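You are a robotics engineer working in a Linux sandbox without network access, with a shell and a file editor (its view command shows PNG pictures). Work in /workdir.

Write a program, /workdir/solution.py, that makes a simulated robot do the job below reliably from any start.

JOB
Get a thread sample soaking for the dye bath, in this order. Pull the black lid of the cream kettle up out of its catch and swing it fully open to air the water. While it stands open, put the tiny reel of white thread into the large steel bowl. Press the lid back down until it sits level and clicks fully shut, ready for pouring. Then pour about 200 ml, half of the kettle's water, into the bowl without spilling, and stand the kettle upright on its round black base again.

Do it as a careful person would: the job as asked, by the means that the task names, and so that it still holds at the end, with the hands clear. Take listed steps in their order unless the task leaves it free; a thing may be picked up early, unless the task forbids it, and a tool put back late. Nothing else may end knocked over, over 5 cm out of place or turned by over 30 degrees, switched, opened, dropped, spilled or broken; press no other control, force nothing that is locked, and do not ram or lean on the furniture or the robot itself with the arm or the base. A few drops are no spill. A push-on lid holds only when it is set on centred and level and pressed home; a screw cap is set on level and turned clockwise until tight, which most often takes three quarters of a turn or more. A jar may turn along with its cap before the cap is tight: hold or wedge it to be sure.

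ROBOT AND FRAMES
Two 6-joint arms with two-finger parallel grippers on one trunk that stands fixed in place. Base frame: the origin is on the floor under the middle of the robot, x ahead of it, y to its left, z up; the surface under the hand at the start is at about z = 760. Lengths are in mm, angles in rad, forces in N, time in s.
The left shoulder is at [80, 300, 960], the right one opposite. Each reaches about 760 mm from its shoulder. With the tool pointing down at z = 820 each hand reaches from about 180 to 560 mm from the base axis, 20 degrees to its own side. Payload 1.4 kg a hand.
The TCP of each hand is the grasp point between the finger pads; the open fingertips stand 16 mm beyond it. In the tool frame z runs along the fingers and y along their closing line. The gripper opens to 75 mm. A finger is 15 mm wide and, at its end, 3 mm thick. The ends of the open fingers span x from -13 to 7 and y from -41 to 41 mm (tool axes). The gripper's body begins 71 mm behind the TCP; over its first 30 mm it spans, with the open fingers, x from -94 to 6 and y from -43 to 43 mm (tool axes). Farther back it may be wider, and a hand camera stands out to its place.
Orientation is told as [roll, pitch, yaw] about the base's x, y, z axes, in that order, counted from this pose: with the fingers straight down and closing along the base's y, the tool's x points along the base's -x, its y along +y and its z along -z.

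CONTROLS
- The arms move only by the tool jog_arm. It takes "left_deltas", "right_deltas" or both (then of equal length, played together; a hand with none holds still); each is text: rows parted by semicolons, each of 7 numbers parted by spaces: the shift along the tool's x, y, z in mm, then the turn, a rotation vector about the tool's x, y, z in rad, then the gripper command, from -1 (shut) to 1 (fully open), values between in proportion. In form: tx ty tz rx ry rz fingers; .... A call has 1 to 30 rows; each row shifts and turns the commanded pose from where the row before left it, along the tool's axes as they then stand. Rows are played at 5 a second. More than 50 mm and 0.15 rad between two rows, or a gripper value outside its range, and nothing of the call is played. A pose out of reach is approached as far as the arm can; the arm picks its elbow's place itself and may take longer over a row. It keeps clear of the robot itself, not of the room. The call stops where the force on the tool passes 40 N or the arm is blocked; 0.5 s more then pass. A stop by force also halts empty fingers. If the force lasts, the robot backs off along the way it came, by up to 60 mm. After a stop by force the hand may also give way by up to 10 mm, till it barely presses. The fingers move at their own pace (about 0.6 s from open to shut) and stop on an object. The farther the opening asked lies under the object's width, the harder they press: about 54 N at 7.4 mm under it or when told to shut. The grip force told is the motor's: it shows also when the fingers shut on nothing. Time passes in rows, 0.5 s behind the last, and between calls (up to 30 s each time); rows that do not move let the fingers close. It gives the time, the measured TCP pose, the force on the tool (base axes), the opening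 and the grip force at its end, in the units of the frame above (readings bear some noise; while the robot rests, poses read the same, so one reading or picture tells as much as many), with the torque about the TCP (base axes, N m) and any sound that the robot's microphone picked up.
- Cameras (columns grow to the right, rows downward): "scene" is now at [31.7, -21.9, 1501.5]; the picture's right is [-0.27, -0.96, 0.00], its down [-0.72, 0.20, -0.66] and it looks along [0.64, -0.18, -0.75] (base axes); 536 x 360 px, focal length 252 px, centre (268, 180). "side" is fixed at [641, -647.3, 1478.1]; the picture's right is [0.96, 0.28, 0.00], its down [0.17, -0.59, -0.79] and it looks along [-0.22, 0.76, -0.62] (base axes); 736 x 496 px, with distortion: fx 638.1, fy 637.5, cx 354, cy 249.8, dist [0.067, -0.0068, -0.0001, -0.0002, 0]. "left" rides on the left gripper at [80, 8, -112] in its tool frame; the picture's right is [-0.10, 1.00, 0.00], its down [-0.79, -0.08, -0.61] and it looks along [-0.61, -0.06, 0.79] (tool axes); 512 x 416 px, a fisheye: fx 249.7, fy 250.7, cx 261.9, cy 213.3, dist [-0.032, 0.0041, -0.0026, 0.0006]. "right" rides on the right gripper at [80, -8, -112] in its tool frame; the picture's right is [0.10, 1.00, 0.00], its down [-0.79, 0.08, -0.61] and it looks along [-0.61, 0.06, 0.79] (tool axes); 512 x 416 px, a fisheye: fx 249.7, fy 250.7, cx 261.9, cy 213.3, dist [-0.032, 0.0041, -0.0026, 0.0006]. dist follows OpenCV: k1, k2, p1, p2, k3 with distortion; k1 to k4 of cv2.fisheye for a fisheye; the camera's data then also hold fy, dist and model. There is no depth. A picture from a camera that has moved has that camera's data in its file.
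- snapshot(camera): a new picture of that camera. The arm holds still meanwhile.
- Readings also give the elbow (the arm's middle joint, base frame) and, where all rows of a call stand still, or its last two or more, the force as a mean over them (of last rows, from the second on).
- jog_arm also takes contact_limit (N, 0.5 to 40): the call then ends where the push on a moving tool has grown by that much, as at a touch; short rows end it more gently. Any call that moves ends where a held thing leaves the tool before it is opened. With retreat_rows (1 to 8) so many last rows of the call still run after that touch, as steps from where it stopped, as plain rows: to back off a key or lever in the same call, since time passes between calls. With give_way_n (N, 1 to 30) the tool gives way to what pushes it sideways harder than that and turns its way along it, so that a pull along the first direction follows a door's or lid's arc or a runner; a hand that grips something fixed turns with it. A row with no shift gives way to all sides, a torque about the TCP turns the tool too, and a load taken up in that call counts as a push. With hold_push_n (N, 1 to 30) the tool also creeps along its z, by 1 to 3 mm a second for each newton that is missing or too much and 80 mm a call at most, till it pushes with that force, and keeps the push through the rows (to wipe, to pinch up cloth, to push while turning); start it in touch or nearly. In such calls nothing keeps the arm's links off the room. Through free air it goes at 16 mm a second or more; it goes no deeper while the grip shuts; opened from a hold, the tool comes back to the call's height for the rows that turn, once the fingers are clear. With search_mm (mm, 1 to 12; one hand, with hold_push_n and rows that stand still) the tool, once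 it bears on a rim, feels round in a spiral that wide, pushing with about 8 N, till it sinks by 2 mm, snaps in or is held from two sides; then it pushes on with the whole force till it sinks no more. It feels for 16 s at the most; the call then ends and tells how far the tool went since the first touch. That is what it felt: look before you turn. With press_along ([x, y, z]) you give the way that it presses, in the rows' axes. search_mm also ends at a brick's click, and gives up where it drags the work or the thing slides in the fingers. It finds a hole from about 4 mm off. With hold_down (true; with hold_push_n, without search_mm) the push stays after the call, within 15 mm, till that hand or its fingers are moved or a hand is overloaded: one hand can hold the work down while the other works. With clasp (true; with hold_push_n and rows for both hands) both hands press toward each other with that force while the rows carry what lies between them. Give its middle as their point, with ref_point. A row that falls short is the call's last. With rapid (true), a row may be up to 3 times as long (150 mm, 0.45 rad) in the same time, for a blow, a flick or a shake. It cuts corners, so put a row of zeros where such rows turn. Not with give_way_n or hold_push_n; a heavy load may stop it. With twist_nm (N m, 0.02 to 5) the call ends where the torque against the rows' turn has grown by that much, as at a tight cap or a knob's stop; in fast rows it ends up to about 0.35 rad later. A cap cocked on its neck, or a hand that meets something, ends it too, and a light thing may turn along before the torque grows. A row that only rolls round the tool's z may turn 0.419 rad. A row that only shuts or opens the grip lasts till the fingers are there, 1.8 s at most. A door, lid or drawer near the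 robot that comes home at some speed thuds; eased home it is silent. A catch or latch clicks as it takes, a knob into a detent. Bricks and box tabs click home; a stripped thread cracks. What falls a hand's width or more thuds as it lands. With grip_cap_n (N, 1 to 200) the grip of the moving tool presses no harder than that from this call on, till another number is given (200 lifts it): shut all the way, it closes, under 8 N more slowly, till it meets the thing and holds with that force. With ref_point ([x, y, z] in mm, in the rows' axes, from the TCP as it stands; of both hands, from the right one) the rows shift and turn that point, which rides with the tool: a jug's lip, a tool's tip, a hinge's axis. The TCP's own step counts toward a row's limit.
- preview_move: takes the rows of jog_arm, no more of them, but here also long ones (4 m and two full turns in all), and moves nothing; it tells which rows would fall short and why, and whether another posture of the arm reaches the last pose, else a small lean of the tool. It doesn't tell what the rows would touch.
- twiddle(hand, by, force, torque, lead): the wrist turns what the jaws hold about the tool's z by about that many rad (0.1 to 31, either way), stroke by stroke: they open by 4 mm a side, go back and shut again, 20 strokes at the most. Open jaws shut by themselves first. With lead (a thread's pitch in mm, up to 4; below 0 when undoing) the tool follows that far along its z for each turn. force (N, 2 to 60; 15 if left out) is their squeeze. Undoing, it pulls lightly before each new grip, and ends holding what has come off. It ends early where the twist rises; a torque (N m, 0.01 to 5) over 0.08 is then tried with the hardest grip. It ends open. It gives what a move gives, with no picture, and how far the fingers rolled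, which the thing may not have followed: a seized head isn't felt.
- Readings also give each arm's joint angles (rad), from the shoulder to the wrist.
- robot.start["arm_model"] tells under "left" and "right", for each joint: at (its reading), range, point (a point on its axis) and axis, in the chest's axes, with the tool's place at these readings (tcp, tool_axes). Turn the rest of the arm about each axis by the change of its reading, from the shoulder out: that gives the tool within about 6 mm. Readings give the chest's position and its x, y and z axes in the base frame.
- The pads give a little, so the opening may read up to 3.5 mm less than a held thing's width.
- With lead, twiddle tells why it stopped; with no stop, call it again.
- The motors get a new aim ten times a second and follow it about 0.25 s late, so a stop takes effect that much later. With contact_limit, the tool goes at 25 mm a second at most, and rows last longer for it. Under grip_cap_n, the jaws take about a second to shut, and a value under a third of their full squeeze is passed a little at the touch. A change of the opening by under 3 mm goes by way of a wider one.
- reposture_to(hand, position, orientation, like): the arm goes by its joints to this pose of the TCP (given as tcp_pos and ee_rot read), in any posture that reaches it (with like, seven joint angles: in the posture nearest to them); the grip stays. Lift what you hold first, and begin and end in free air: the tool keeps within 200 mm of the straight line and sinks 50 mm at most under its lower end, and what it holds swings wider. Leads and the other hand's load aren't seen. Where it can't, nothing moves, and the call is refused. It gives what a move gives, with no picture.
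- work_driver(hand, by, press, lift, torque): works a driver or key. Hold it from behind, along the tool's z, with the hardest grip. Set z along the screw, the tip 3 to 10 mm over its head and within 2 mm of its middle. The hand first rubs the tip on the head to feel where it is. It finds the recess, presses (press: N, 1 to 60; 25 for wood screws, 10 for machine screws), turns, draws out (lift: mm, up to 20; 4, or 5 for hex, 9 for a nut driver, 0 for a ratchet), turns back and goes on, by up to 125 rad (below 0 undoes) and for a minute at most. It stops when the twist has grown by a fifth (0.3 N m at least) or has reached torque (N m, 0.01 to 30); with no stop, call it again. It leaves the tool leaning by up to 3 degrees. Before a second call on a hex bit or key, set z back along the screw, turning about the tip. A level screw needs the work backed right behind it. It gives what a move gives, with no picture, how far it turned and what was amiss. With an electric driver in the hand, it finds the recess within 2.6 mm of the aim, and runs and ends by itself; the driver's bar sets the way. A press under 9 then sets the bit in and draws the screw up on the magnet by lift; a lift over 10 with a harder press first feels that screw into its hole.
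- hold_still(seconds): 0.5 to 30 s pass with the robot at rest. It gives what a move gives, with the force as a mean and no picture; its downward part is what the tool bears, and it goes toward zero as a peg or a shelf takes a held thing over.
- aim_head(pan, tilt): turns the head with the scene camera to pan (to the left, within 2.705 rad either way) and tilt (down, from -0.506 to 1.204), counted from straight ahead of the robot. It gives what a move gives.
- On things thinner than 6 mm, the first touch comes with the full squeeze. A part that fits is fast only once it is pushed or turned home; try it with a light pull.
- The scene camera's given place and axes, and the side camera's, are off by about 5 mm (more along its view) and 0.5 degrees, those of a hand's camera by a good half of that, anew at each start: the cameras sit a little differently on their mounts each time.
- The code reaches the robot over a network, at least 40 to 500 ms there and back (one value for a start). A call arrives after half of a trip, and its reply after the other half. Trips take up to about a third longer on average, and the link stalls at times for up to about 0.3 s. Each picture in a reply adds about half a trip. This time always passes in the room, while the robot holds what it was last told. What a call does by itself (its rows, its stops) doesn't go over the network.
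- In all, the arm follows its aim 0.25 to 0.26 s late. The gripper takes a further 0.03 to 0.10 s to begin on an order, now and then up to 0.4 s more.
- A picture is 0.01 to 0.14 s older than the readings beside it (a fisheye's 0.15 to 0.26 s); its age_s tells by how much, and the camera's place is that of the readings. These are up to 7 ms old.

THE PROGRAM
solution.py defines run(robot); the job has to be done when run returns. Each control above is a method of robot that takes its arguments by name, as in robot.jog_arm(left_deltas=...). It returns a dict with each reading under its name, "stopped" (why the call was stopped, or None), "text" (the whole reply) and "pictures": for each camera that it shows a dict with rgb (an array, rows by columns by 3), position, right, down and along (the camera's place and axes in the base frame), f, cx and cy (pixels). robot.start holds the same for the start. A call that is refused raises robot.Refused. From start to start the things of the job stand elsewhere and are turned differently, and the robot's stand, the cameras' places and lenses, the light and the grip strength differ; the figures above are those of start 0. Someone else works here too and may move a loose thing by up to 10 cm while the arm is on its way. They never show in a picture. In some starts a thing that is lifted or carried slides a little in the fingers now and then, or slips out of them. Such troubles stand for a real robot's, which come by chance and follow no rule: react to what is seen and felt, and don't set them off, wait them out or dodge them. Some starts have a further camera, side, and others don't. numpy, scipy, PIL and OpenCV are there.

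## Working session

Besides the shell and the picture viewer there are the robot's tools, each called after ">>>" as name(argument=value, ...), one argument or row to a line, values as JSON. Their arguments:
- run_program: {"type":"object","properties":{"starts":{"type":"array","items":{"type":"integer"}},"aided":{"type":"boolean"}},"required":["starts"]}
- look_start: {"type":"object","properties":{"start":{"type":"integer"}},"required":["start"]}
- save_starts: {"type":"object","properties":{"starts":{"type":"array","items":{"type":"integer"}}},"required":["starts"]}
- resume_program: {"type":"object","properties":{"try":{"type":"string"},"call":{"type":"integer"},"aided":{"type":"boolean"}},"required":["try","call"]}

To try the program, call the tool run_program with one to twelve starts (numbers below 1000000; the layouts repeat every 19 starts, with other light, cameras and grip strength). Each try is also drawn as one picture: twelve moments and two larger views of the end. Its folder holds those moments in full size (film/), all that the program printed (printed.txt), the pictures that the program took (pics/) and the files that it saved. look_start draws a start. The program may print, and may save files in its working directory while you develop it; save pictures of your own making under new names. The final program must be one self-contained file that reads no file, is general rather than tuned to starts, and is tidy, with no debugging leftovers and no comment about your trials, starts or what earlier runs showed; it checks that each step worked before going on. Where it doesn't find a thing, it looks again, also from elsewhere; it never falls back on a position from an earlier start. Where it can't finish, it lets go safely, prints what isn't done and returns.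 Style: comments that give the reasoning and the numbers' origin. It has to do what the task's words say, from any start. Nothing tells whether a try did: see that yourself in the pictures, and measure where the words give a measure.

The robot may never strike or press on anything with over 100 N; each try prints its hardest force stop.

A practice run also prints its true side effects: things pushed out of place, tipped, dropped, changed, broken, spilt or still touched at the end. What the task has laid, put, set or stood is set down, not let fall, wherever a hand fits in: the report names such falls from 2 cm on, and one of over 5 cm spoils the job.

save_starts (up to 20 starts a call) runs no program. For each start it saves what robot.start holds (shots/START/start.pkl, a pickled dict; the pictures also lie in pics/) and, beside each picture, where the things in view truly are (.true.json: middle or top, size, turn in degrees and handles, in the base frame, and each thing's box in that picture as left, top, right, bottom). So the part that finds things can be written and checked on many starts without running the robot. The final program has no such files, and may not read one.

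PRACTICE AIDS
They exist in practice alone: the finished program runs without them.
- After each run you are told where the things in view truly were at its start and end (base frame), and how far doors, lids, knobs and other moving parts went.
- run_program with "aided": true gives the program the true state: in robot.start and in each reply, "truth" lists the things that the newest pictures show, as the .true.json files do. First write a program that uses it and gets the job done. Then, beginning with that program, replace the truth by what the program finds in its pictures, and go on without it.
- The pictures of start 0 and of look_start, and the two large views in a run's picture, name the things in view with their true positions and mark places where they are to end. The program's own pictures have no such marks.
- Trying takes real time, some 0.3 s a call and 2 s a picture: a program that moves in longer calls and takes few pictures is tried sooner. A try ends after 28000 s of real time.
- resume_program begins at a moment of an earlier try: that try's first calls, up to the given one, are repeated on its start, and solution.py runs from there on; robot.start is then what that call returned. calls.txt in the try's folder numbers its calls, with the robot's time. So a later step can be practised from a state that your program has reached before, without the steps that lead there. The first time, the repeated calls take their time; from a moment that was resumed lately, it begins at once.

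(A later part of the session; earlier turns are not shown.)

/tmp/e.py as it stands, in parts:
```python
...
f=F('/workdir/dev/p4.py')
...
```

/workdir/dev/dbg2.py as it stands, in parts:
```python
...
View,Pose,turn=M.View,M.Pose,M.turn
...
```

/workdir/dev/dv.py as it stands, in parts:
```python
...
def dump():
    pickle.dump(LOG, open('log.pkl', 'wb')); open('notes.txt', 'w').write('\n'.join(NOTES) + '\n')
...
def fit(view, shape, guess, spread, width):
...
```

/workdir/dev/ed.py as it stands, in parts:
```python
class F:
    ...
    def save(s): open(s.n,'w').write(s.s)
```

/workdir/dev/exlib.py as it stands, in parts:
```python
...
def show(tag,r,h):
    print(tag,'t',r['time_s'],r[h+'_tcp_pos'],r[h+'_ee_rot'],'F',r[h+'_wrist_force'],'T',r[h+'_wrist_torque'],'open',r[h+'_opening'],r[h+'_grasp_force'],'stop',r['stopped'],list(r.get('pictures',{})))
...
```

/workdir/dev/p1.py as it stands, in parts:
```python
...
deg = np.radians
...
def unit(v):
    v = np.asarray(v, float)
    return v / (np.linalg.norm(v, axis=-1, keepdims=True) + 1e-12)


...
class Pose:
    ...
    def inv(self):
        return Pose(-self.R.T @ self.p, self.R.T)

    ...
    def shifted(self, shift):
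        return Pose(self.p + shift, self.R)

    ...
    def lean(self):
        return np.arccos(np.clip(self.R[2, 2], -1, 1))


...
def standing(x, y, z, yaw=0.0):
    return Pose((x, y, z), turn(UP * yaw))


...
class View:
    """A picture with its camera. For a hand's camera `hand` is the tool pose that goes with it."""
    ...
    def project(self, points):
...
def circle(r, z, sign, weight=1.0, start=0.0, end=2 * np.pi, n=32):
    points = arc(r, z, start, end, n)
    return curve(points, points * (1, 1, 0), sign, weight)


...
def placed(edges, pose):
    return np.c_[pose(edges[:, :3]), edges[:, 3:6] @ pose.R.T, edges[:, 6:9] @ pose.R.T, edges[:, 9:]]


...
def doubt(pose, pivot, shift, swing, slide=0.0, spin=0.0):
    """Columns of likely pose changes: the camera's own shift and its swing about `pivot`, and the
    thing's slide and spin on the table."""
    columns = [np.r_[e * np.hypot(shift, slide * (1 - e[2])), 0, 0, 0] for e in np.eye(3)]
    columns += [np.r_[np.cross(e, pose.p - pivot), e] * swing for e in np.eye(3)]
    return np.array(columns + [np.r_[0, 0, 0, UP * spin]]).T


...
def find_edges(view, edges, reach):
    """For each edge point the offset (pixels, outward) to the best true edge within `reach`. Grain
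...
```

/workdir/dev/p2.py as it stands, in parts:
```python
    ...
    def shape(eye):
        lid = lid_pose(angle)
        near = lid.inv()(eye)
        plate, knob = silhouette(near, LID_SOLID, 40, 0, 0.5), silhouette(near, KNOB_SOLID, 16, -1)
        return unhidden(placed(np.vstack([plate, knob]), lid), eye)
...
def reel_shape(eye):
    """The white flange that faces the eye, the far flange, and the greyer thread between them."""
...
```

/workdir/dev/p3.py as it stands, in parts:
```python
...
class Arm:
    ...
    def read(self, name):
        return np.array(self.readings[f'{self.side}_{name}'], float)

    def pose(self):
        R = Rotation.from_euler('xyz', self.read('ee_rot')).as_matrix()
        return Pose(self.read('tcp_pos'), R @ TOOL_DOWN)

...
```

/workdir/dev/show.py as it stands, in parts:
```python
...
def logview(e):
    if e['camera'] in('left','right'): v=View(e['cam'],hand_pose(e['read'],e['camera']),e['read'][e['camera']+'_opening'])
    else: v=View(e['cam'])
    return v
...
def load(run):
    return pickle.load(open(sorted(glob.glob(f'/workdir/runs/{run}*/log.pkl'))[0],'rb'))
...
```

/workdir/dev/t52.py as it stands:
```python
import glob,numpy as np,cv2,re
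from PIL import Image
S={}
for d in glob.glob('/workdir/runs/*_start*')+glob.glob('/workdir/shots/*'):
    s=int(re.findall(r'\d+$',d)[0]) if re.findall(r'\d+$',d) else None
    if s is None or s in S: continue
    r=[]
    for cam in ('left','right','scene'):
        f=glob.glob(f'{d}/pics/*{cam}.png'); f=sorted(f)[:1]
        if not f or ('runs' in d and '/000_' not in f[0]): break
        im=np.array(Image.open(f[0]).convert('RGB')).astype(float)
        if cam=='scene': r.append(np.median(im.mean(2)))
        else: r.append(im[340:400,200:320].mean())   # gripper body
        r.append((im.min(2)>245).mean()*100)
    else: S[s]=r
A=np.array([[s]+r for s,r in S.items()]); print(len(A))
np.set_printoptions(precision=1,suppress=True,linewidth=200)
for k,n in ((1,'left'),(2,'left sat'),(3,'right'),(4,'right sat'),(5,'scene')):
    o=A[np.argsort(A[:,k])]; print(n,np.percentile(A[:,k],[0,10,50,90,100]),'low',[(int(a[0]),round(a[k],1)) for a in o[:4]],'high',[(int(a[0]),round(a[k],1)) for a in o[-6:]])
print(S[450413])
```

>>> run_program(
  starts=[450413],
  aided=true,
)

```text
start 450413: the program ran to its end; ended at 778 s after 261 calls; force stops 0; side effects: none; picture: runs/054_start450413/film.png
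truly, at the start (base frame, mm): kettle lid middle [611.0, -143.0, 975.0], turned to -0.0 degrees (shut 0.0, open 82.0); thread spool middle [412.0, 168.0, 781.0], turned -135.0 degrees; dye bowl middle [638.0, 132.0, 822.0], turned -10.0 degrees; kettle middle [610.0, -171.0, 874.0], turned -90.0 degrees; kettle switch middle [513.0, -195.0, 798.0], turned to 0.0 degrees (shut 0.0, open 14.0); kettle plug middle [590.0, -380.0, 781.0], turned -90.0 degrees; kettle base cord middle [619.0, -268.0, 769.0]; kettle base middle [610.0, -140.0, 771.0], turned -90.0 degrees; ball winder core middle [790.0, -180.0, 807.0], turned -90.0 degrees
truly, at the end (base frame, mm): kettle lid middle [612.0, -194.0, 1032.0], turned to 82.0 degrees (shut 0.0, open 82.0); thread spool middle [412.0, 168.0, 781.0], turned -135.0 degrees; dye bowl middle [638.0, 132.0, 822.0], turned -10.0 degrees; kettle middle [611.0, -172.0, 874.0], turned -89.0 degrees; kettle plug middle [590.0, -380.0, 781.0], turned -90.0 degrees; kettle switch middle [515.0, -198.0, 798.0], turned to 0.0 degrees (shut 0.0, open 14.0); kettle base cord middle [619.0, -268.0, 769.0]
truly, parts that move: kettle lid turns from 0 (shut) to 82 (open) degrees: -0 at the start, -0 to 82 on the way, 82 at the end; kettle switch turns from 0 (shut) to 14 (open) degrees: 0 at the start, 0 to 0 on the way, 0 at the end
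put the reel into the bowl: the reel is not to be seen
put the reel into the bowl: the reel is not to be seen
put the reel into the bowl: the reel is not to be seen
put the reel into the bowl: the reel is not to be seen
put the reel into the bowl: the reel is not to be seen
put the reel into the bowl: the reel is not to be seen
not done: put the reel into the bowl, shut the lid, pour and stand the kettle back
```

```bash
cd /workdir/dev; cp final_v3.py ../solution.py; grep 'reel?' ../runs/054_start450413/notes.txt | cut -c1-110 | head -26; python3 - <<'E'
import pickle
L=pickle.load(open('/workdir/runs/054_start450413/log.pkl','rb'))
print([(e['n'],e['camera'],len(e['fits'])) for e in L][:24])
E
grep -h 'reel?' ../runs/04[0-8]*/notes.txt ../runs/05[12]*/notes.txt | awk '{for(i=1;i<=NF;i++) if ($i ~ /^0\.[0-9][0-9]$/) {print $i; break}}' | sort | uniq -c | tr '\n' ' '
```

```text
#33 t=64 reel? [414. 175. 790.] 0.50 <[446.  150.2 780.5] [-0.3  0.4  0.8]>
#35 t=72 reel? [369. -53. 790.] 0.46 <[351.7  -1.  771.1] [73.8 89.3 71.7]>
#37 t=80 reel? [390.  19. 790.] 0.53 <[355.5  57.7 783.3] [-35.   89.1  43. ]>
#42 t=92 reel? [414. 175. 790.] 0.56 <[446.2 149.2 779.1] [-0.1  0.5  0.2]>
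#44 t=99 reel? [372. -53. 790.] 0.39 <[352.4 -16.1 767.3] [71.9 89.4 68.2]>
#46 t=107 reel? [378.  19. 790.] 0.49 <[367.6  67.1 791.5] [40.9 88.1 40.4]>
#51 t=119 reel? [420. 172. 790.] 0.58 <[443.9 150.  778.8] [0.  0.7 0.1]>
#53 t=125 reel? [366. -53. 790.] 0.38 <[351.   -4.1 773.9] [74.3 89.5 72.1]>
#55 t=133 reel? [420.  79. 790.] 0.43 <[402.7  81.2 772.5] [-6.6 89.9 83.8]>
#61 t=148 reel? [420. 418. 790.] 0.43 <[385.7 371.2 770.7] [-154.5   89.5  -70.3]>
#63 t=155 reel? [453. 457. 790.] 0.46 <[489.8 462.8 780.2] [-41.1  88.9  67.4]>
#65 t=162 reel? [510. 235. 790.] 0.42 <[503.5 253.4 764.8] [ 98.2  89.3 176.6]>
#72 t=182 reel? [417. 184. 790.] 0.55 <[446.9 150.7 779.8] [-0.1  0.4 -0.2]>
#74 t=189 reel? [369. -53. 790.] 0.49 <[392.5 -69.8 762.7] [-117.8   88.3   57.5]>
#76 t=197 reel? [375.  19. 790.] 0.50 <[366.6  67.2 792.1] [40.5 88.1 39.8]>
#81 t=209 reel? [414. 175. 790.] 0.56 <[445.2 148.8 779.5] [0.2 0.5 0.5]>
#83 t=217 reel? [372. -53. 790.] 0.35 <[351.8 -15.6 770.1] [65.9 89.5 60.3]>
#85 t=225 reel? [372.  10. 790.] 0.50 <[366.7  66.2 791.6] [40.1 88.1 40.4]>
#90 t=237 reel? [420. 172. 790.] 0.57 <[444.5 149.5 778.4] [0.2 0.6 0. ]>
#92 t=244 reel? [366. -53. 790.] 0.36 <[350.5  -9.7 776.4] [70.8 89.5 68.8]>
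#94 t=252 reel? [423.  79. 790.] 0.42 <[405.2  81.3 770.3] [-17.1  89.8  75.5]>
#100 t=267 reel? [411. 427. 790.] 0.46 <[401.8 451.  778.7] [77.1 89.1 69.3]>
#102 t=274 reel? [450. 457. 790.] 0.48 <[491.6 463.4 779.9] [-37.2  88.9  70.6]>
#104 t=282 reel? [408. 199. 790.] 0.62 <[417.8 150.9 789.6] [-0.2  0.6  0.8]>
#111 t=302 reel? [420. 172. 790.] 0.59 <[443.7 150.  779.5] [ 0.1  0.6 -0.1]>
#113 t=310 reel? [369. -53. 790.] 0.45 <[352.2   0.3 769.1] [72.  89.3 69. ]>
[(6, 'scene', 6), (8, 'right', 1), (10, 'right', 1), (13, 'right', 1), (16, 'right', 1), (25, 'right', 1), (29, 'scene', 6), (31, 'scene', 0), (33, 'left', 15), (35, 'left', 15), (37, 'left', 15), (40, 'scene', 0), (42, 'left', 15), (44, 'left', 15), (46, 'left', 15), (49, 'scene', 0), (51, 'left', 15), (53, 'left', 15), (55, 'left', 15), (58, 'left', 0), (61, 'left', 15), (63, 'left', 15), (65, 'left', 15), (68, 'scene', 5)]
      1 0.45       1 0.49       1 0.54       1 0.59       2 0.62       1 0.64       3 0.66       1 0.72       1 0.76       4 0.83       1 0.85       2 0.86       2 0.87       3 0.88       4 0.89       8 0.90       9 0.91       6 0.92       4 0.93       2 0.94 
```

```bash
cd /workdir/dev; cat dbg2.py | head -60; cat > t53.py <<'E'
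exec(open('/workdir/dev/show.py').read().split("if __name__")[0])
L={e['n']:e for e in load('054')}
ims=[]
for n in (33,42,51,104):
    e=L[n]; v=logview(e); f=max(e['fits'],key=lambda f:f['score']); P=Pose(*f['pose'])
    c=v.project(P.p).astype(int); R=36; sc=6
    im=cv2.resize(v.rgb[c[1]-R:c[1]+R,c[0]-R:c[0]+R].astype(np.uint8),None,fx=sc,fy=sc,interpolation=cv2.INTER_CUBIC); im2=im.copy()
    edges=placed(reel_shape(P.inv()(v.pose.p)),P); uv,nr,off,st,seen=find_edges(v,edges,2)
    hits=np.minimum(2*st,1)*np.exp(-.4*off**2)
    for p,h in zip(uv,hits): cv2.circle(im2,tuple((((p-c+R+.5)*sc-.5)).astype(int).tolist()),3,(int(255*(1-h)),int(255*h),0),-1)
    ims.append(np.vstack([im[::-1,::-1],im2[::-1,::-1]]))
    print(n,f['score'],[round(g['score'],2) for g in e['fits']])
from PIL import Image
Image.fromarray(np.hstack(ims)).save('/tmp/a.png')
E
python3 t53.py
```

```text
import __main__ as M, numpy as np, cv2
from scipy.spatial.transform import Rotation
View,Pose,turn=M.View,M.Pose,M.turn
def hand_pose(r,side): return Pose(r[side+'_tcp_pos'],Rotation.from_euler('xyz',r[side+'_ee_rot']).as_matrix()@np.diag([-1.,1,-1]))
import pickle,glob,json
np.set_printoptions(precision=1,suppress=True,linewidth=170)
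def overlay(v,pose,shape,H=400,pad=12,gamma=0.75):
    o=shape(pose.inv()(v.pose.p)); o=o[o[:,10]>0]; uv=v.project(pose(o[:,:3])); h,w=v.rgb.shape[:2]
    x0,y0=np.clip(uv.min(0)-pad,0,[w-20,h-20]).astype(int); x1,y1=np.clip(uv.max(0)+pad,[x0+20,y0+20],[w,h]).astype(int)
    sc=min(H/(y1-y0),1.6*H/(x1-x0)); im=(255*(v.rgb/255.)**gamma).astype(np.uint8); im[v.free==0,2]=np.minimum(im[v.free==0,2].astype(int)+70,255)
    im=cv2.resize(im[y0:y1,x0:x1],None,fx=sc,fy=sc,interpolation=cv2.INTER_CUBIC)
    for p in uv: cv2.circle(im,tuple((((p-[x0,y0]+.5)*sc-.5)*16).astype(int).tolist()),20,(255,0,0),-1,cv2.LINE_AA,4)
    return im
def sheet(ims,f='/tmp/a.png',W=1700):
    rows=[[]]
    for i in ims:
        if sum(j.shape[1] for j in rows[-1])+i.shape[1]>W and rows[-1]: rows.append([])
        rows[-1].append(i)
    out=np.zeros((sum(max(i.shape[0] for i in r) for r in rows),max(sum(i.shape[1] for i in r) for r in rows),3),np.uint8); y=0
    for r in rows:
        x=0
        for i in r: out[y:y+i.shape[0],x:x+i.shape[1]]=i; x+=i.shape[1]
        y+=max(i.shape[0] for i in r)
    cv2.imwrite(f,out[:,:,::-1])
def dataset(pat='/workdir/runs/005_start*/data.pkl'):
    for f in sorted(glob.glob(pat)):
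        D=pickle.load(open(f,'rb')); T={t['name']:t for t in D['truth']}
        for e in D['log']:
            hand=None if e['tag']=='scene' else hand_pose(e['read'],e['h'])
            yield f.split('/')[-2],e['tag'],View(e['cam'],hand,e['read'][e['h']+'_opening']),T,e
def ktrue(T): return Pose(np.r_[T['kettle base']['centre'][:2],776.],turn([0,0,np.pi/2]))
def shot(s,cam):
    d=pickle.load(open(f'/workdir/shots/{s}/start.pkl','rb')); T={}
    for f in glob.glob(f'/workdir/shots/{s}/pics/*.true.json'):
        for t in json.load(open(f))['things']: T[t['name']]=t
    hand=hand_pose(d,cam) if cam in('left','right') else None
    return View(d['pictures'][cam],hand),T
33 0.5019017120452599 [np.float64(0.5), np.float64(0.45), np.float64(0.39), np.float64(0.36), np.float64(0.47), np.float64(0.26), np.float64(0.32), np.float64(0.13), np.float64(0.41), np.float64(0.15), np.float64(0.3), np.float64(0.35), np.float64(0.16), np.float64(0.4), np.float64(0.47)]
42 0.555212779031666 [np.float64(0.56), np.float64(0.45), np.float64(0.4), np.float64(0.27), np.float64(0.48), np.float64(0.26), np.float64(0.31), np.float64(0.18), np.float64(0.42), np.float64(0.19), np.float64(0.29), np.float64(0.34), np.float64(0.25), np.float64(0.4), np.float64(0.43)]
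51 0.5804791070942648 [np.float64(0.58), np.float64(0.44), np.float64(0.44), np.float64(0.32), np.float64(0.45), np.float64(0.25), np.float64(0.25), np.float64(0.21), np.float64(0.24), np.float64(0.21), np.float64(0.28), np.float64(0.36), np.float64(0.09), np.float64(0.4), np.float64(0.44)]
104 0.6244051246822071 [np.float64(0.62), np.float64(0.47), np.float64(0.45), np.float64(0.46), np.float64(0.44), np.float64(0.28), np.float64(0.37), np.float64(0.38), np.float64(0.39), np.float64(0.39), np.float64(0.36), np.float64(0.32), np.float64(0.42), np.float64(0.34), np.float64(0.44)]
```

View /tmp/a.png

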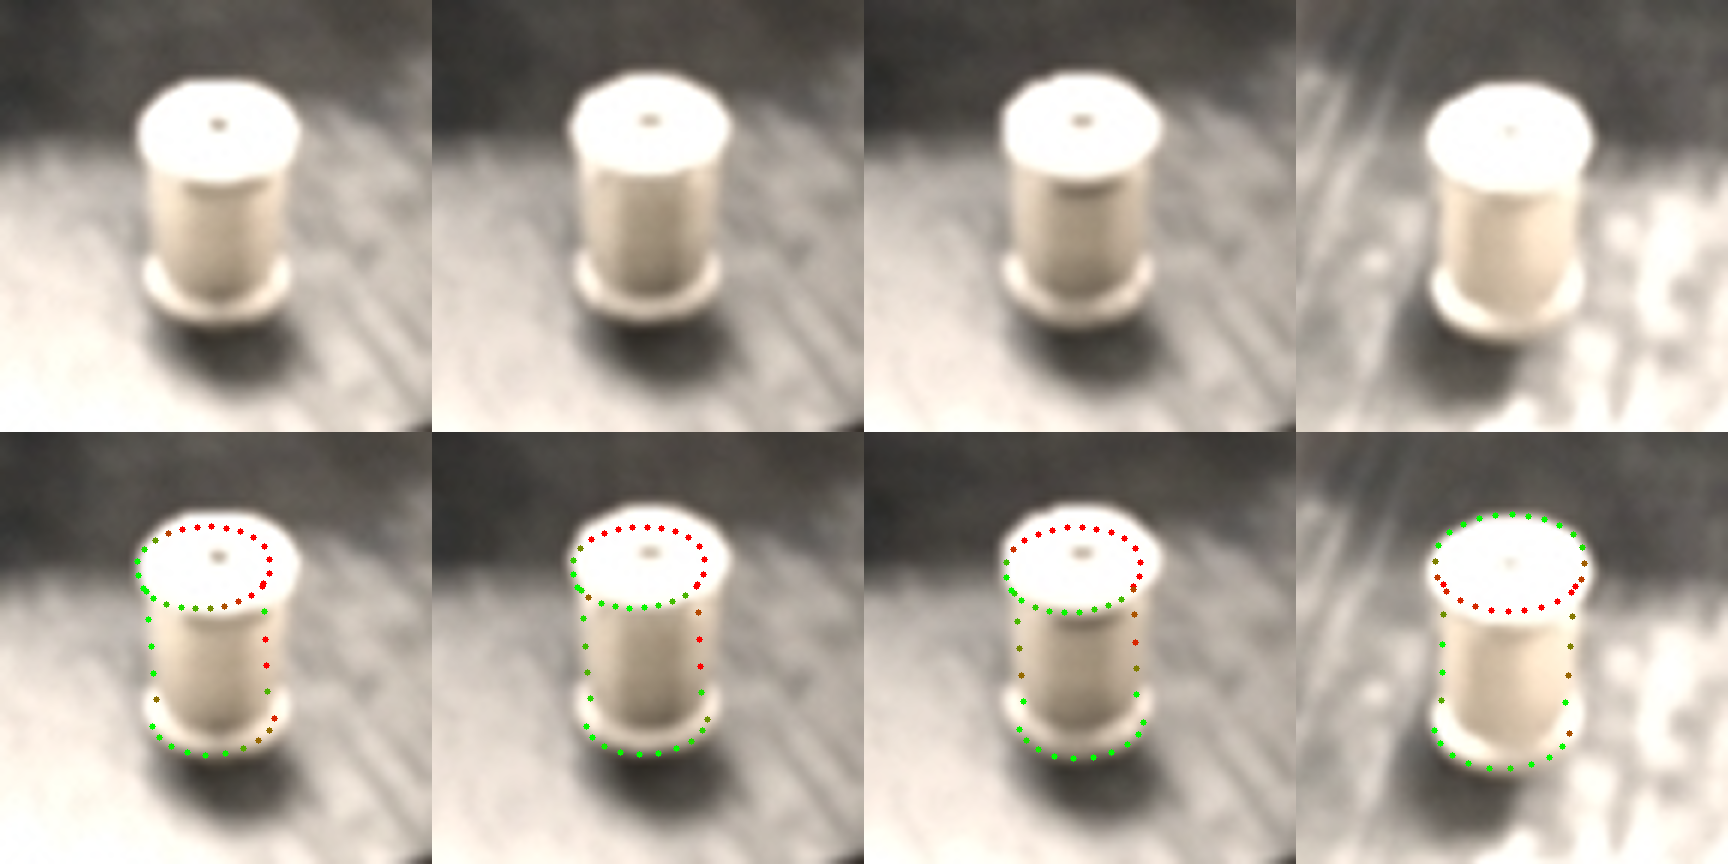

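```bash
cd /workdir/dev; cat > t54.py <<'E'
exec(open('/workdir/dev/show.py').read().split("if __name__")[0])
L={e['n']:e for e in load('054')}
for n in (33,42,51,104):
    e=L[n]; v=logview(e); f=max(e['fits'],key=lambda f:f['score']); P=Pose(*f['pose']); G=Pose(*f['guess'])
    T=np.array([412,168,781.])
    print(n,'guess',G.p,'fit',P.p,'cam',v.pose.p,'dist true',np.linalg.norm(T-v.pose.p).round(),'fit',np.linalg.norm(P.p-v.pose.p).round(),'px true',v.project(T),'px fit',v.project(P.p))
    ray=unit(P.p-v.pose.p)
    out=[]
    for d in (0,-10,-20,-30,-40,-50):
        g=P.shifted(ray*d); q,s=fit(v,reel_shape,g,doubt(g,v.pivot,3,deg(1.5)),5); out.append((d,round(float(s),2),q.p.round().tolist()))
    print('   ',out)
E
python3 t54.py
```

```text
33 guess [455.  147.  781.5] fit [446.  150.2 780.5] cam [202.3 258.4 979.8] dist true 303.0 fit 333.0 px true [253.9 109.1] px fit [252.9 127.6]
    [(0, 0.56, [445.0, 150.0, 780.0]), (-10, 0.56, [438.0, 153.0, 787.0]), (-20, 0.62, [430.0, 155.0, 794.0]), (-30, 0.64, [425.0, 158.0, 798.0]), (-40, 0.54, [416.0, 161.0, 804.0]), (-50, 0.58, [407.0, 165.0, 810.0])]
42 guess [455.  147.  781.5] fit [446.2 149.2 779.1] cam [201.5 257.7 978.2] dist true 302.0 fit 334.0 px true [255.4 109.8] px fit [253.5 127.6]
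    [(0, 0.55, [446.0, 149.0, 779.0]), (-10, 0.58, [439.0, 152.0, 785.0]), (-20, 0.64, [432.0, 155.0, 793.0]), (-30, 0.66, [426.0, 157.0, 798.0]), (-40, 0.59, [417.0, 160.0, 804.0]), (-50, 0.63, [408.0, 164.0, 809.0])]
51 guess [455.  150.  781.5] fit [443.9 150.  778.8] cam [209.  255.4 980.9] dist true 298.0 fit 327.0 px true [254.1 104.8] px fit [252.  122.2]
    [(0, 0.58, [444.0, 150.0, 779.0]), (-10, 0.59, [437.0, 153.0, 785.0]), (-20, 0.65, [430.0, 156.0, 794.0]), (-30, 0.68, [424.0, 158.0, 798.0]), (-40, 0.63, [415.0, 161.0, 804.0]), (-50, 0.67, [407.0, 165.0, 809.0])]
104 guess [437.  159.  781.5] fit [417.8 150.9 789.6] cam [189.6 132.4 980. ] dist true 301.0 fit 298.0 px true [235.8 109. ] px fit [220.5 116.3]
    [(0, 0.64, [417.0, 151.0, 790.0]), (-10, 0.65, [411.0, 150.0, 795.0]), (-20, 0.62, [400.0, 149.0, 802.0]), (-30, 0.67, [392.0, 149.0, 807.0]), (-40, 0.65, [385.0, 148.0, 812.0]), (-50, 0.55, [377.0, 147.0, 818.0])]
```

>>> save_starts(
  starts=[30001,30002,30003,30004,30005,30006,30007,30008,30009,30010,30011,30012,30013,30014,30015,30016,30017,30018,30019,30020],
)

```text
shots/30001: start.pkl, pics/000_scene.true.json, pics/000_right.true.json, pics/000_left.true.json, pics/000_side.true.json
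shots/30002: start.pkl, pics/000_scene.true.json, pics/000_right.true.json, pics/000_left.true.json, pics/000_side.true.json
shots/30003: start.pkl, pics/000_scene.true.json, pics/000_right.true.json, pics/000_left.true.json, pics/000_side.true.json
shots/30004: start.pkl, pics/000_scene.true.json, pics/000_right.true.json, pics/000_left.true.json, pics/000_side.true.json
shots/30005: start.pkl, pics/000_scene.true.json, pics/000_right.true.json, pics/000_left.true.json, pics/000_side.true.json
shots/30006: start.pkl, pics/000_scene.true.json, pics/000_right.true.json, pics/000_left.true.json, pics/000_side.true.json
shots/30007: start.pkl, pics/000_scene.true.json, pics/000_right.true.json, pics/000_left.true.json, pics/000_side.true.json
shots/30008: start.pkl, pics/000_scene.true.json, pics/000_right.true.json, pics/000_left.true.json, pics/000_side.true.json
shots/30009: start.pkl, pics/000_scene.true.json, pics/000_right.true.json, pics/000_left.true.json, pics/000_side.true.json
shots/30010: start.pkl, pics/000_scene.true.json, pics/000_right.true.json, pics/000_left.true.json, pics/000_side.true.json
shots/30011: start.pkl, pics/000_scene.true.json, pics/000_right.true.json, pics/000_left.true.json, pics/000_side.true.json
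shots/30012: start.pkl, pics/000_scene.true.json, pics/000_right.true.json, pics/000_left.true.json, pics/000_side.true.json
shots/30013: start.pkl, pics/000_scene.true.json, pics/000_right.true.json, pics/000_left.true.json, pics/000_side.true.json
shots/30014: start.pkl, pics/000_scene.true.json, pics/000_right.true.json, pics/000_left.true.json, pics/000_side.true.json
shots/30015: start.pkl, pics/000_scene.true.json, pics/000_right.true.json, pics/000_left.true.json, pics/000_side.true.json
shots/30016: start.pkl, pics/000_scene.true.json, pics/000_right.true.json, pics/000_left.true.json, pics/000_side.true.json
shots/30017: start.pkl, pics/000_scene.true.json, pics/000_right.true.json, pics/000_left.true.json, pics/000_side.true.json
shots/30018: start.pkl, pics/000_scene.true.json, pics/000_right.true.json, pics/000_left.true.json, pics/000_side.true.json
shots/30019: start.pkl, pics/000_scene.true.json, pics/000_right.true.json, pics/000_left.true.json, pics/000_side.true.json
shots/30020: start.pkl, pics/000_scene.true.json, pics/000_right.true.json, pics/000_left.true.json, pics/000_side.true.json
```

>>> save_starts(
  starts=[30021,30022,30023,30024,30025,30026,30027,30028,30029,30030,30031,30032,30033,30034,30035,30036,30037,30038,30039,30040],
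)

```text
shots/30021: start.pkl, pics/000_scene.true.json, pics/000_right.true.json, pics/000_left.true.json, pics/000_side.true.json
shots/30022: start.pkl, pics/000_scene.true.json, pics/000_right.true.json, pics/000_left.true.json, pics/000_side.true.json
shots/30023: start.pkl, pics/000_scene.true.json, pics/000_right.true.json, pics/000_left.true.json, pics/000_side.true.json
shots/30024: start.pkl, pics/000_scene.true.json, pics/000_right.true.json, pics/000_left.true.json, pics/000_side.true.json
shots/30025: start.pkl, pics/000_scene.true.json, pics/000_right.true.json, pics/000_left.true.json, pics/000_side.true.json
shots/30026: start.pkl, pics/000_scene.true.json, pics/000_right.true.json, pics/000_left.true.json, pics/000_side.true.json
shots/30027: start.pkl, pics/000_scene.true.json, pics/000_right.true.json, pics/000_left.true.json, pics/000_side.true.json
shots/30028: start.pkl, pics/000_scene.true.json, pics/000_right.true.json, pics/000_left.true.json, pics/000_side.true.json
shots/30029: start.pkl, pics/000_scene.true.json, pics/000_right.true.json, pics/000_left.true.json, pics/000_side.true.json
shots/30030: start.pkl, pics/000_scene.true.json, pics/000_right.true.json, pics/000_left.true.json, pics/000_side.true.json
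shots/30031: start.pkl, pics/000_scene.true.json, pics/000_right.true.json, pics/000_left.true.json, pics/000_side.true.json
shots/30032: start.pkl, pics/000_scene.true.json, pics/000_right.true.json, pics/000_left.true.json, pics/000_side.true.json
shots/30033: start.pkl, pics/000_scene.true.json, pics/000_right.true.json, pics/000_left.true.json, pics/000_side.true.json
shots/30034: start.pkl, pics/000_scene.true.json, pics/000_right.true.json, pics/000_left.true.json, pics/000_side.true.json
shots/30035: start.pkl, pics/000_scene.true.json, pics/000_right.true.json, pics/000_left.true.json, pics/000_side.true.json
shots/30036: start.pkl, pics/000_scene.true.json, pics/000_right.true.json, pics/000_left.true.json, pics/000_side.true.json
shots/30037: start.pkl, pics/000_scene.true.json, pics/000_right.true.json, pics/000_left.true.json, pics/000_side.true.json
shots/30038: start.pkl, pics/000_scene.true.json, pics/000_right.true.json, pics/000_left.true.json, pics/000_side.true.json
shots/30039: start.pkl, pics/000_scene.true.json, pics/000_right.true.json, pics/000_left.true.json, pics/000_side.true.json
shots/30040: start.pkl, pics/000_scene.true.json, pics/000_right.true.json, pics/000_left.true.json, pics/000_side.true.json
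```

>>> save_starts(
  starts=[30041,30042,30043,30044,30045,30046,30047,30048,30049,30050,30051,30052,30053,30054,30055,30056,30057,30058,30059,30060],
)

```text
shots/30041: start.pkl, pics/000_scene.true.json, pics/000_right.true.json, pics/000_left.true.json, pics/000_side.true.json
shots/30042: start.pkl, pics/000_scene.true.json, pics/000_right.true.json, pics/000_left.true.json, pics/000_side.true.json
shots/30043: start.pkl, pics/000_scene.true.json, pics/000_right.true.json, pics/000_left.true.json, pics/000_side.true.json
shots/30044: start.pkl, pics/000_scene.true.json, pics/000_right.true.json, pics/000_left.true.json, pics/000_side.true.json
shots/30045: start.pkl, pics/000_scene.true.json, pics/000_right.true.json, pics/000_left.true.json, pics/000_side.true.json
shots/30046: start.pkl, pics/000_scene.true.json, pics/000_right.true.json, pics/000_left.true.json, pics/000_side.true.json
shots/30047: start.pkl, pics/000_scene.true.json, pics/000_right.true.json, pics/000_left.true.json, pics/000_side.true.json
shots/30048: start.pkl, pics/000_scene.true.json, pics/000_right.true.json, pics/000_left.true.json, pics/000_side.true.json
shots/30049: start.pkl, pics/000_scene.true.json, pics/000_right.true.json, pics/000_left.true.json, pics/000_side.true.json
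shots/30050: start.pkl, pics/000_scene.true.json, pics/000_right.true.json, pics/000_left.true.json, pics/000_side.true.json
shots/30051: start.pkl, pics/000_scene.true.json, pics/000_right.true.json, pics/000_left.true.json, pics/000_side.true.json
shots/30052: start.pkl, pics/000_scene.true.json, pics/000_right.true.json, pics/000_left.true.json, pics/000_side.true.json
shots/30053: start.pkl, pics/000_scene.true.json, pics/000_right.true.json, pics/000_left.true.json, pics/000_side.true.json
shots/30054: start.pkl, pics/000_scene.true.json, pics/000_right.true.json, pics/000_left.true.json, pics/000_side.true.json
shots/30055: start.pkl, pics/000_scene.true.json, pics/000_right.true.json, pics/000_left.true.json, pics/000_side.true.json
shots/30056: start.pkl, pics/000_scene.true.json, pics/000_right.true.json, pics/000_left.true.json, pics/000_side.true.json
shots/30057: start.pkl, pics/000_scene.true.json, pics/000_right.true.json, pics/000_left.true.json, pics/000_side.true.json
shots/30058: start.pkl, pics/000_scene.true.json, pics/000_right.true.json, pics/000_left.true.json, pics/000_side.true.json
shots/30059: start.pkl, pics/000_scene.true.json, pics/000_right.true.json, pics/000_left.true.json, pics/000_side.true.json
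shots/30060: start.pkl, pics/000_scene.true.json, pics/000_right.true.json, pics/000_left.true.json, pics/000_side.true.json
```

>>> save_starts(
  starts=[30061,30062,30063,30064,30065,30066,30067,30068,30069,30070,30071,30072,30073,30074,30075,30076,30077,30078,30079,30080],
)

```text
shots/30061: start.pkl, pics/000_scene.true.json, pics/000_right.true.json, pics/000_left.true.json, pics/000_side.true.json
shots/30062: start.pkl, pics/000_scene.true.json, pics/000_right.true.json, pics/000_left.true.json, pics/000_side.true.json
shots/30063: start.pkl, pics/000_scene.true.json, pics/000_right.true.json, pics/000_left.true.json, pics/000_side.true.json
shots/30064: start.pkl, pics/000_scene.true.json, pics/000_right.true.json, pics/000_left.true.json, pics/000_side.true.json
shots/30065: start.pkl, pics/000_scene.true.json, pics/000_right.true.json, pics/000_left.true.json, pics/000_side.true.json
shots/30066: start.pkl, pics/000_scene.true.json, pics/000_right.true.json, pics/000_left.true.json, pics/000_side.true.json
shots/30067: start.pkl, pics/000_scene.true.json, pics/000_right.true.json, pics/000_left.true.json, pics/000_side.true.json
shots/30068: start.pkl, pics/000_scene.true.json, pics/000_right.true.json, pics/000_left.true.json, pics/000_side.true.json
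shots/30069: start.pkl, pics/000_scene.true.json, pics/000_right.true.json, pics/000_left.true.json, pics/000_side.true.json
shots/30070: start.pkl, pics/000_scene.true.json, pics/000_right.true.json, pics/000_left.true.json, pics/000_side.true.json
shots/30071: start.pkl, pics/000_scene.true.json, pics/000_right.true.json, pics/000_left.true.json, pics/000_side.true.json
shots/30072: start.pkl, pics/000_scene.true.json, pics/000_right.true.json, pics/000_left.true.json, pics/000_side.true.json
shots/30073: start.pkl, pics/000_scene.true.json, pics/000_right.true.json, pics/000_left.true.json, pics/000_side.true.json
shots/30074: start.pkl, pics/000_scene.true.json, pics/000_right.true.json, pics/000_left.true.json, pics/000_side.true.json
shots/30075: start.pkl, pics/000_scene.true.json, pics/000_right.true.json, pics/000_left.true.json, pics/000_side.true.json
shots/30076: start.pkl, pics/000_scene.true.json, pics/000_right.true.json, pics/000_left.true.json, pics/000_side.true.json
shots/30077: start.pkl, pics/000_scene.true.json, pics/000_right.true.json, pics/000_left.true.json, pics/000_side.true.json
shots/30078: start.pkl, pics/000_scene.true.json, pics/000_right.true.json, pics/000_left.true.json, pics/000_side.true.json
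shots/30079: start.pkl, pics/000_scene.true.json, pics/000_right.true.json, pics/000_left.true.json, pics/000_side.true.json
shots/30080: start.pkl, pics/000_scene.true.json, pics/000_right.true.json, pics/000_left.true.json, pics/000_side.true.json
```

>>> save_starts(
  starts=[30081,30082,30083,30084,30085,30086,30087,30088,30089,30090,30091,30092,30093,30094,30095,30096,30097,30098,30099,30100],
)

```text
shots/30081: start.pkl, pics/000_scene.true.json, pics/000_right.true.json, pics/000_left.true.json, pics/000_side.true.json
shots/30082: start.pkl, pics/000_scene.true.json, pics/000_right.true.json, pics/000_left.true.json, pics/000_side.true.json
shots/30083: start.pkl, pics/000_scene.true.json, pics/000_right.true.json, pics/000_left.true.json, pics/000_side.true.json
shots/30084: start.pkl, pics/000_scene.true.json, pics/000_right.true.json, pics/000_left.true.json, pics/000_side.true.json
shots/30085: start.pkl, pics/000_scene.true.json, pics/000_right.true.json, pics/000_left.true.json
shots/30086: start.pkl, pics/000_scene.true.json, pics/000_right.true.json, pics/000_left.true.json, pics/000_side.true.json
shots/30087: start.pkl, pics/000_scene.true.json, pics/000_right.true.json, pics/000_left.true.json, pics/000_side.true.json
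shots/30088: start.pkl, pics/000_scene.true.json, pics/000_right.true.json, pics/000_left.true.json, pics/000_side.true.json
shots/30089: start.pkl, pics/000_scene.true.json, pics/000_right.true.json, pics/000_left.true.json, pics/000_side.true.json
shots/30090: start.pkl, pics/000_scene.true.json, pics/000_right.true.json, pics/000_left.true.json, pics/000_side.true.json
shots/30091: start.pkl, pics/000_scene.true.json, pics/000_right.true.json, pics/000_left.true.json, pics/000_side.true.json
shots/30092: start.pkl, pics/000_scene.true.json, pics/000_right.true.json, pics/000_left.true.json, pics/000_side.true.json
shots/30093: start.pkl, pics/000_scene.true.json, pics/000_right.true.json, pics/000_left.true.json, pics/000_side.true.json
shots/30094: start.pkl, pics/000_scene.true.json, pics/000_right.true.json, pics/000_left.true.json, pics/000_side.true.json
shots/30095: start.pkl, pics/000_scene.true.json, pics/000_right.true.json, pics/000_left.true.json, pics/000_side.true.json
shots/30096: start.pkl, pics/000_scene.true.json, pics/000_right.true.json, pics/000_left.true.json, pics/000_side.true.json
shots/30097: start.pkl, pics/000_scene.true.json, pics/000_right.true.json, pics/000_left.true.json, pics/000_side.true.json
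shots/30098: start.pkl, pics/000_scene.true.json, pics/000_right.true.json, pics/000_left.true.json, pics/000_side.true.json
shots/30099: start.pkl, pics/000_scene.true.json, pics/000_right.true.json, pics/000_left.true.json, pics/000_side.true.json
shots/30100: start.pkl, pics/000_scene.true.json, pics/000_right.true.json, pics/000_left.true.json, pics/000_side.true.json
```

>>> save_starts(
  starts=[30101,30102,30103,30104,30105,30106,30107,30108,30109,30110,30111,30112,30113,30114,30115,30116,30117,30118,30119,30120],
)

```text
shots/30101: start.pkl, pics/000_scene.true.json, pics/000_right.true.json, pics/000_left.true.json, pics/000_side.true.json
shots/30102: start.pkl, pics/000_scene.true.json, pics/000_right.true.json, pics/000_left.true.json, pics/000_side.true.json
shots/30103: start.pkl, pics/000_scene.true.json, pics/000_right.true.json, pics/000_left.true.json, pics/000_side.true.json
shots/30104: start.pkl, pics/000_scene.true.json, pics/000_right.true.json, pics/000_left.true.json, pics/000_side.true.json
shots/30105: start.pkl, pics/000_scene.true.json, pics/000_right.true.json, pics/000_left.true.json, pics/000_side.true.json
shots/30106: start.pkl, pics/000_scene.true.json, pics/000_right.true.json, pics/000_left.true.json, pics/000_side.true.json
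shots/30107: start.pkl, pics/000_scene.true.json, pics/000_right.true.json, pics/000_left.true.json, pics/000_side.true.json
shots/30108: start.pkl, pics/000_scene.true.json, pics/000_right.true.json, pics/000_left.true.json, pics/000_side.true.json
shots/30109: start.pkl, pics/000_scene.true.json, pics/000_right.true.json, pics/000_left.true.json, pics/000_side.true.json
shots/30110: start.pkl, pics/000_scene.true.json, pics/000_right.true.json, pics/000_left.true.json, pics/000_side.true.json
shots/30111: start.pkl, pics/000_scene.true.json, pics/000_right.true.json, pics/000_left.true.json, pics/000_side.true.json
shots/30112: start.pkl, pics/000_scene.true.json, pics/000_right.true.json, pics/000_left.true.json, pics/000_side.true.json
shots/30113: start.pkl, pics/000_scene.true.json, pics/000_right.true.json, pics/000_left.true.json, pics/000_side.true.json
shots/30114: start.pkl, pics/000_scene.true.json, pics/000_right.true.json, pics/000_left.true.json, pics/000_side.true.json
shots/30115: start.pkl, pics/000_scene.true.json, pics/000_right.true.json, pics/000_left.true.json, pics/000_side.true.json
shots/30116: start.pkl, pics/000_scene.true.json, pics/000_right.true.json, pics/000_left.true.json, pics/000_side.true.json
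shots/30117: start.pkl, pics/000_scene.true.json, pics/000_right.true.json, pics/000_left.true.json, pics/000_side.true.json
shots/30118: start.pkl, pics/000_scene.true.json, pics/000_right.true.json, pics/000_left.true.json, pics/000_side.true.json
shots/30119: start.pkl, pics/000_scene.true.json, pics/000_right.true.json, pics/000_left.true.json, pics/000_side.true.json
shots/30120: start.pkl, pics/000_scene.true.json, pics/000_right.true.json, pics/000_left.true.json, pics/000_side.true.json
```

```bash
cd /workdir/dev; python3 t52.py | sed 's/np.float64//g'; nproc; ls ../runs/*/log.pkl | wc -l; du -sh ../runs
```

```text
200
left [45.3 51.7 60.3 70.8 83.2] low [(30097, (45.3)), (86500, (45.5)), (30119, (46.4)), (30046, (46.5))] high [(30064, (76.3)), (30077, (76.9)), (19414, (77.4)), (30022, (77.6)), (18313, (78.6)), (450413, (83.2))]
left sat [0.  0.  0.3 2.7 5.2] low [(4, (0.0)), (8, (0.0)), (10, (0.0)), (11, (0.0))] high [(30077, (3.7)), (30056, (3.8)), (19414, (3.8)), (30072, (3.8)), (18313, (4.0)), (732590, (5.2))]
right [45.1 55.6 63.6 74.9 89.1] low [(3, (45.1)), (10, (49.3)), (2011, (49.7)), (714649, (50.8))] high [(4040, (79.2)), (30091, (79.5)), (30005, (81.9)), (9505, (82.1)), (4, (83.4)), (30104, (89.1))]
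right sat [0.  0.  0.1 1.4 2.8] low [(14, (0.0)), (3, (0.0)), (36, (0.0)), (832169, (0.0))] high [(30096, (2.2)), (30095, (2.5)), (30065, (2.5)), (30104, (2.8)), (30091, (2.8)), (30068, (2.8))]
scene [ 61.3  77.   88.8 103.4 118. ] low [(105531, (61.3)), (3, (67.3)), (30089, (68.7)), (30044, (69.0))] high [(30022, (111.0)), (13909, (111.0)), (18, (115.0)), (30083, (115.0)), (30086, (116.0)), (30057, (118.0))]
[(83.2075462962963), (3.7452110877403846), (66.53120370370371), (0.11549729567307693), (100.0), (0.5778399668325042)]
2
124
6.8G	../runs
```

```bash
cd /workdir/dev; cat > t55.py <<'E'
exec(open('/workdir/dev/show.py').read().split("if __name__")[0])
from PIL import Image
MOUNT={'left':Pose((80,8,-112),np.array([[-0.10,1,0],[-.79,-.08,-.61],[-.61,-.06,.79]]).T),'right':Pose((80,-8,-112),np.array([[0.10,1,0],[-.79,.08,-.61],[-.61,.06,.79]]).T)}
for m in MOUNT.values(): m.R=Rotation.from_matrix(m.R).as_matrix()
def pngview(f,opening):
    c=json.load(open(f[:-4]+'.json')); c['rgb']=np.array(Image.open(f).convert('RGB')); side=f[:-4].split('_')[-1]
    if side=='scene': return View(c)
    cam=Pose(c['position'],np.array([c[k] for k in('right','down','along')]).T)
    return View(c,cam@MOUNT[side].inv(),opening)
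def hitsim(v,shape,P,sc=1.4):
    im=cv2.resize(v.rgb.astype(np.uint8),None,fx=sc,fy=sc,interpolation=cv2.INTER_CUBIC)
    edges=placed(shape(P.inv()(v.pose.p)),P); uv,nr,off,st,seen=find_edges(v,edges,2)
    for p,h,s in zip(uv,np.minimum(2*st,1)*np.exp(-.4*off**2),seen): cv2.circle(im,tuple((((p+.5)*sc-.5)).astype(int).tolist()),3,(int(255*(1-h)),int(200*h),0) if s else (0,0,255),-1)
    return im[::-1,::-1]
if __name__=='__main__':
  ims=[]
  for n in (156,163,171):
    v=pngview(f'/workdir/runs/053_start450413/pics/{n}_left.png',25); g=standing(638,132,760)
    P,s=fit(v,bowl_shape,g,doubt(g,v.pivot,11,deg(4),5,.1),9); print(n,s,P.p,np.degrees(P.lean()))
    ims.append(hitsim(v,bowl_shape,P))
  Image.fromarray(np.hstack(ims)).save('/tmp/a.png')
E
python3 t55.py
```

```text
156 0.4494846840993701 [682.4 109.6 810.7] 9.820447492002545
163 0.4472885300795968 [673.9 109.5 800.6] 8.034649141779715
171 0.21198931694651568 [663.3  89.4 785.1] 10.165544155743413
```

View /tmp/a.png

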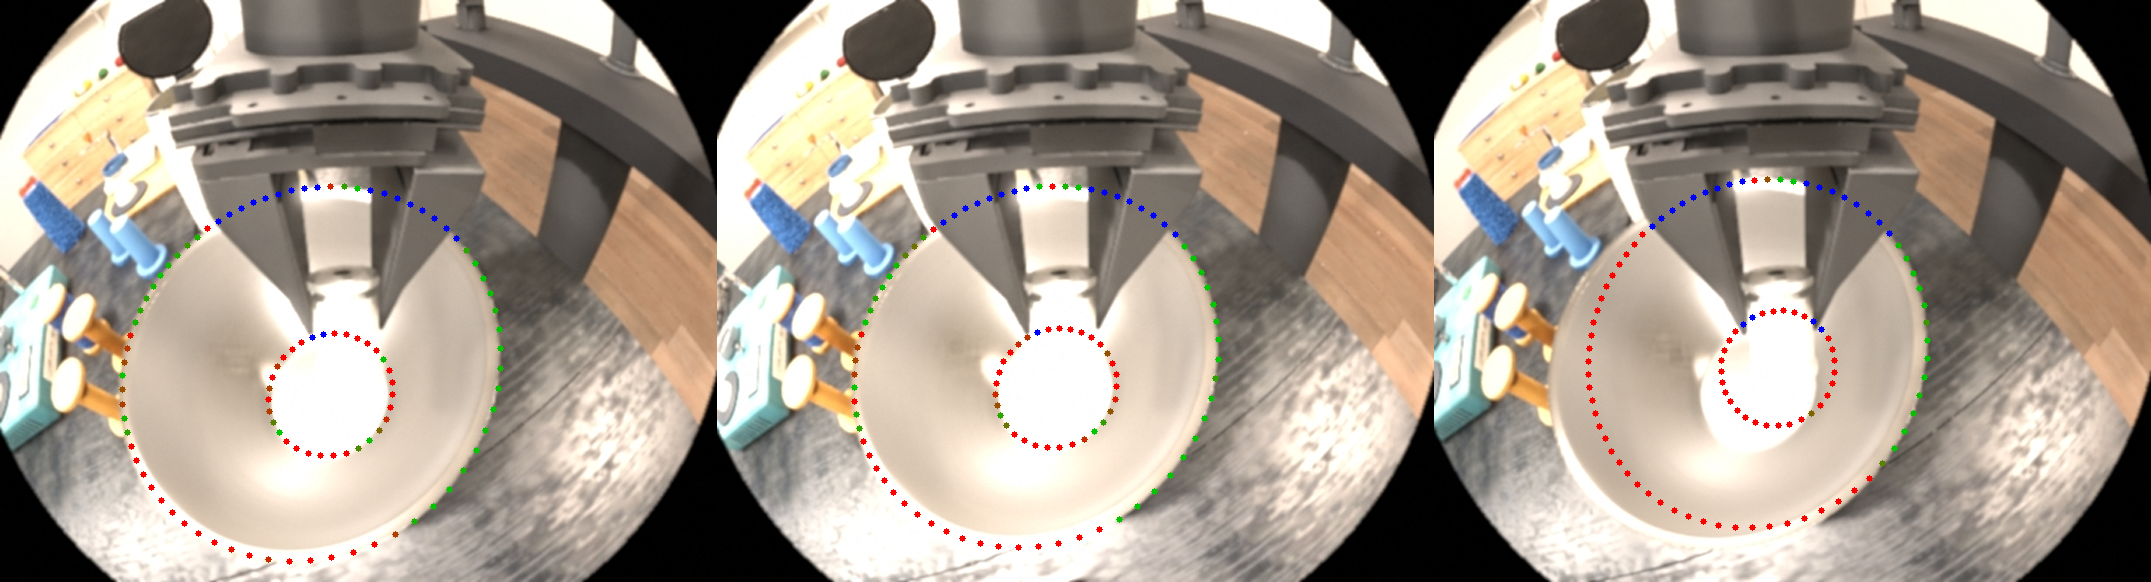

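```bash
cd /workdir/dev; cp p1.py p1_v7.py; cp p2.py p2_v7.py; grep -l "def find_edges" p?.py; cat > mkset.py <<'E'
# a compact set of logged looks: (run, n, view data, fit data)
import pickle,glob,numpy as np
out=[]
for d in sorted(glob.glob('/workdir/runs/04[0-8]_*')+glob.glob('/workdir/runs/054_*')):
    try: L=pickle.load(open(d+'/log.pkl','rb'))
    except Exception: continue
    k=0
    for e in L:
        if not e['fits']: continue
        if d.split('/')[-1].startswith('054') and e['n']>110: continue
        if e['camera']=='left' and e['fits'][0]['name']=='kettle_shape':
            k+=1
            if k>2 and k%5: continue
        e['run']=d.split('/')[-1]; e['truth']=[t for t in e['truth'] or [] if t['name'] in('thread spool','dye bowl','kettle')]
        out.append(e)
pickle.dump(out,open('set.pkl','wb'))
import collections; print(len(out),len({e['run'] for e in out}),collections.Counter((e['camera'],e['fits'][0]['name'],len(e['fits'])) for e in out))
E
python3 mkset.py
```

```text
p1.py
932 32 Counter({('right', 'kettle_shape', 1): 222, ('left', 'kettle_shape', 1): 171, ('right', 'kettle_body', 1): 100, ('left', 'kettle_shape', 2): 85, ('left', 'bowl_shape', 1): 82, ('left', 'reel_shape', 15): 68, ('left', 'reel_shape', 1): 67, ('scene', 'kettle_round', 4): 62, ('scene', 'kettle_round', 3): 24, ('scene', 'kettle_round', 5): 22, ('scene', 'kettle_round', 7): 13, ('scene', 'kettle_round', 6): 10, ('scene', 'kettle_round', 9): 2, ('left', 'kettle_shape', 11): 1, ('left', 'kettle_shape', 3): 1, ('scene', 'kettle_round', 10): 1, ('scene', 'kettle_round', 8): 1})
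```

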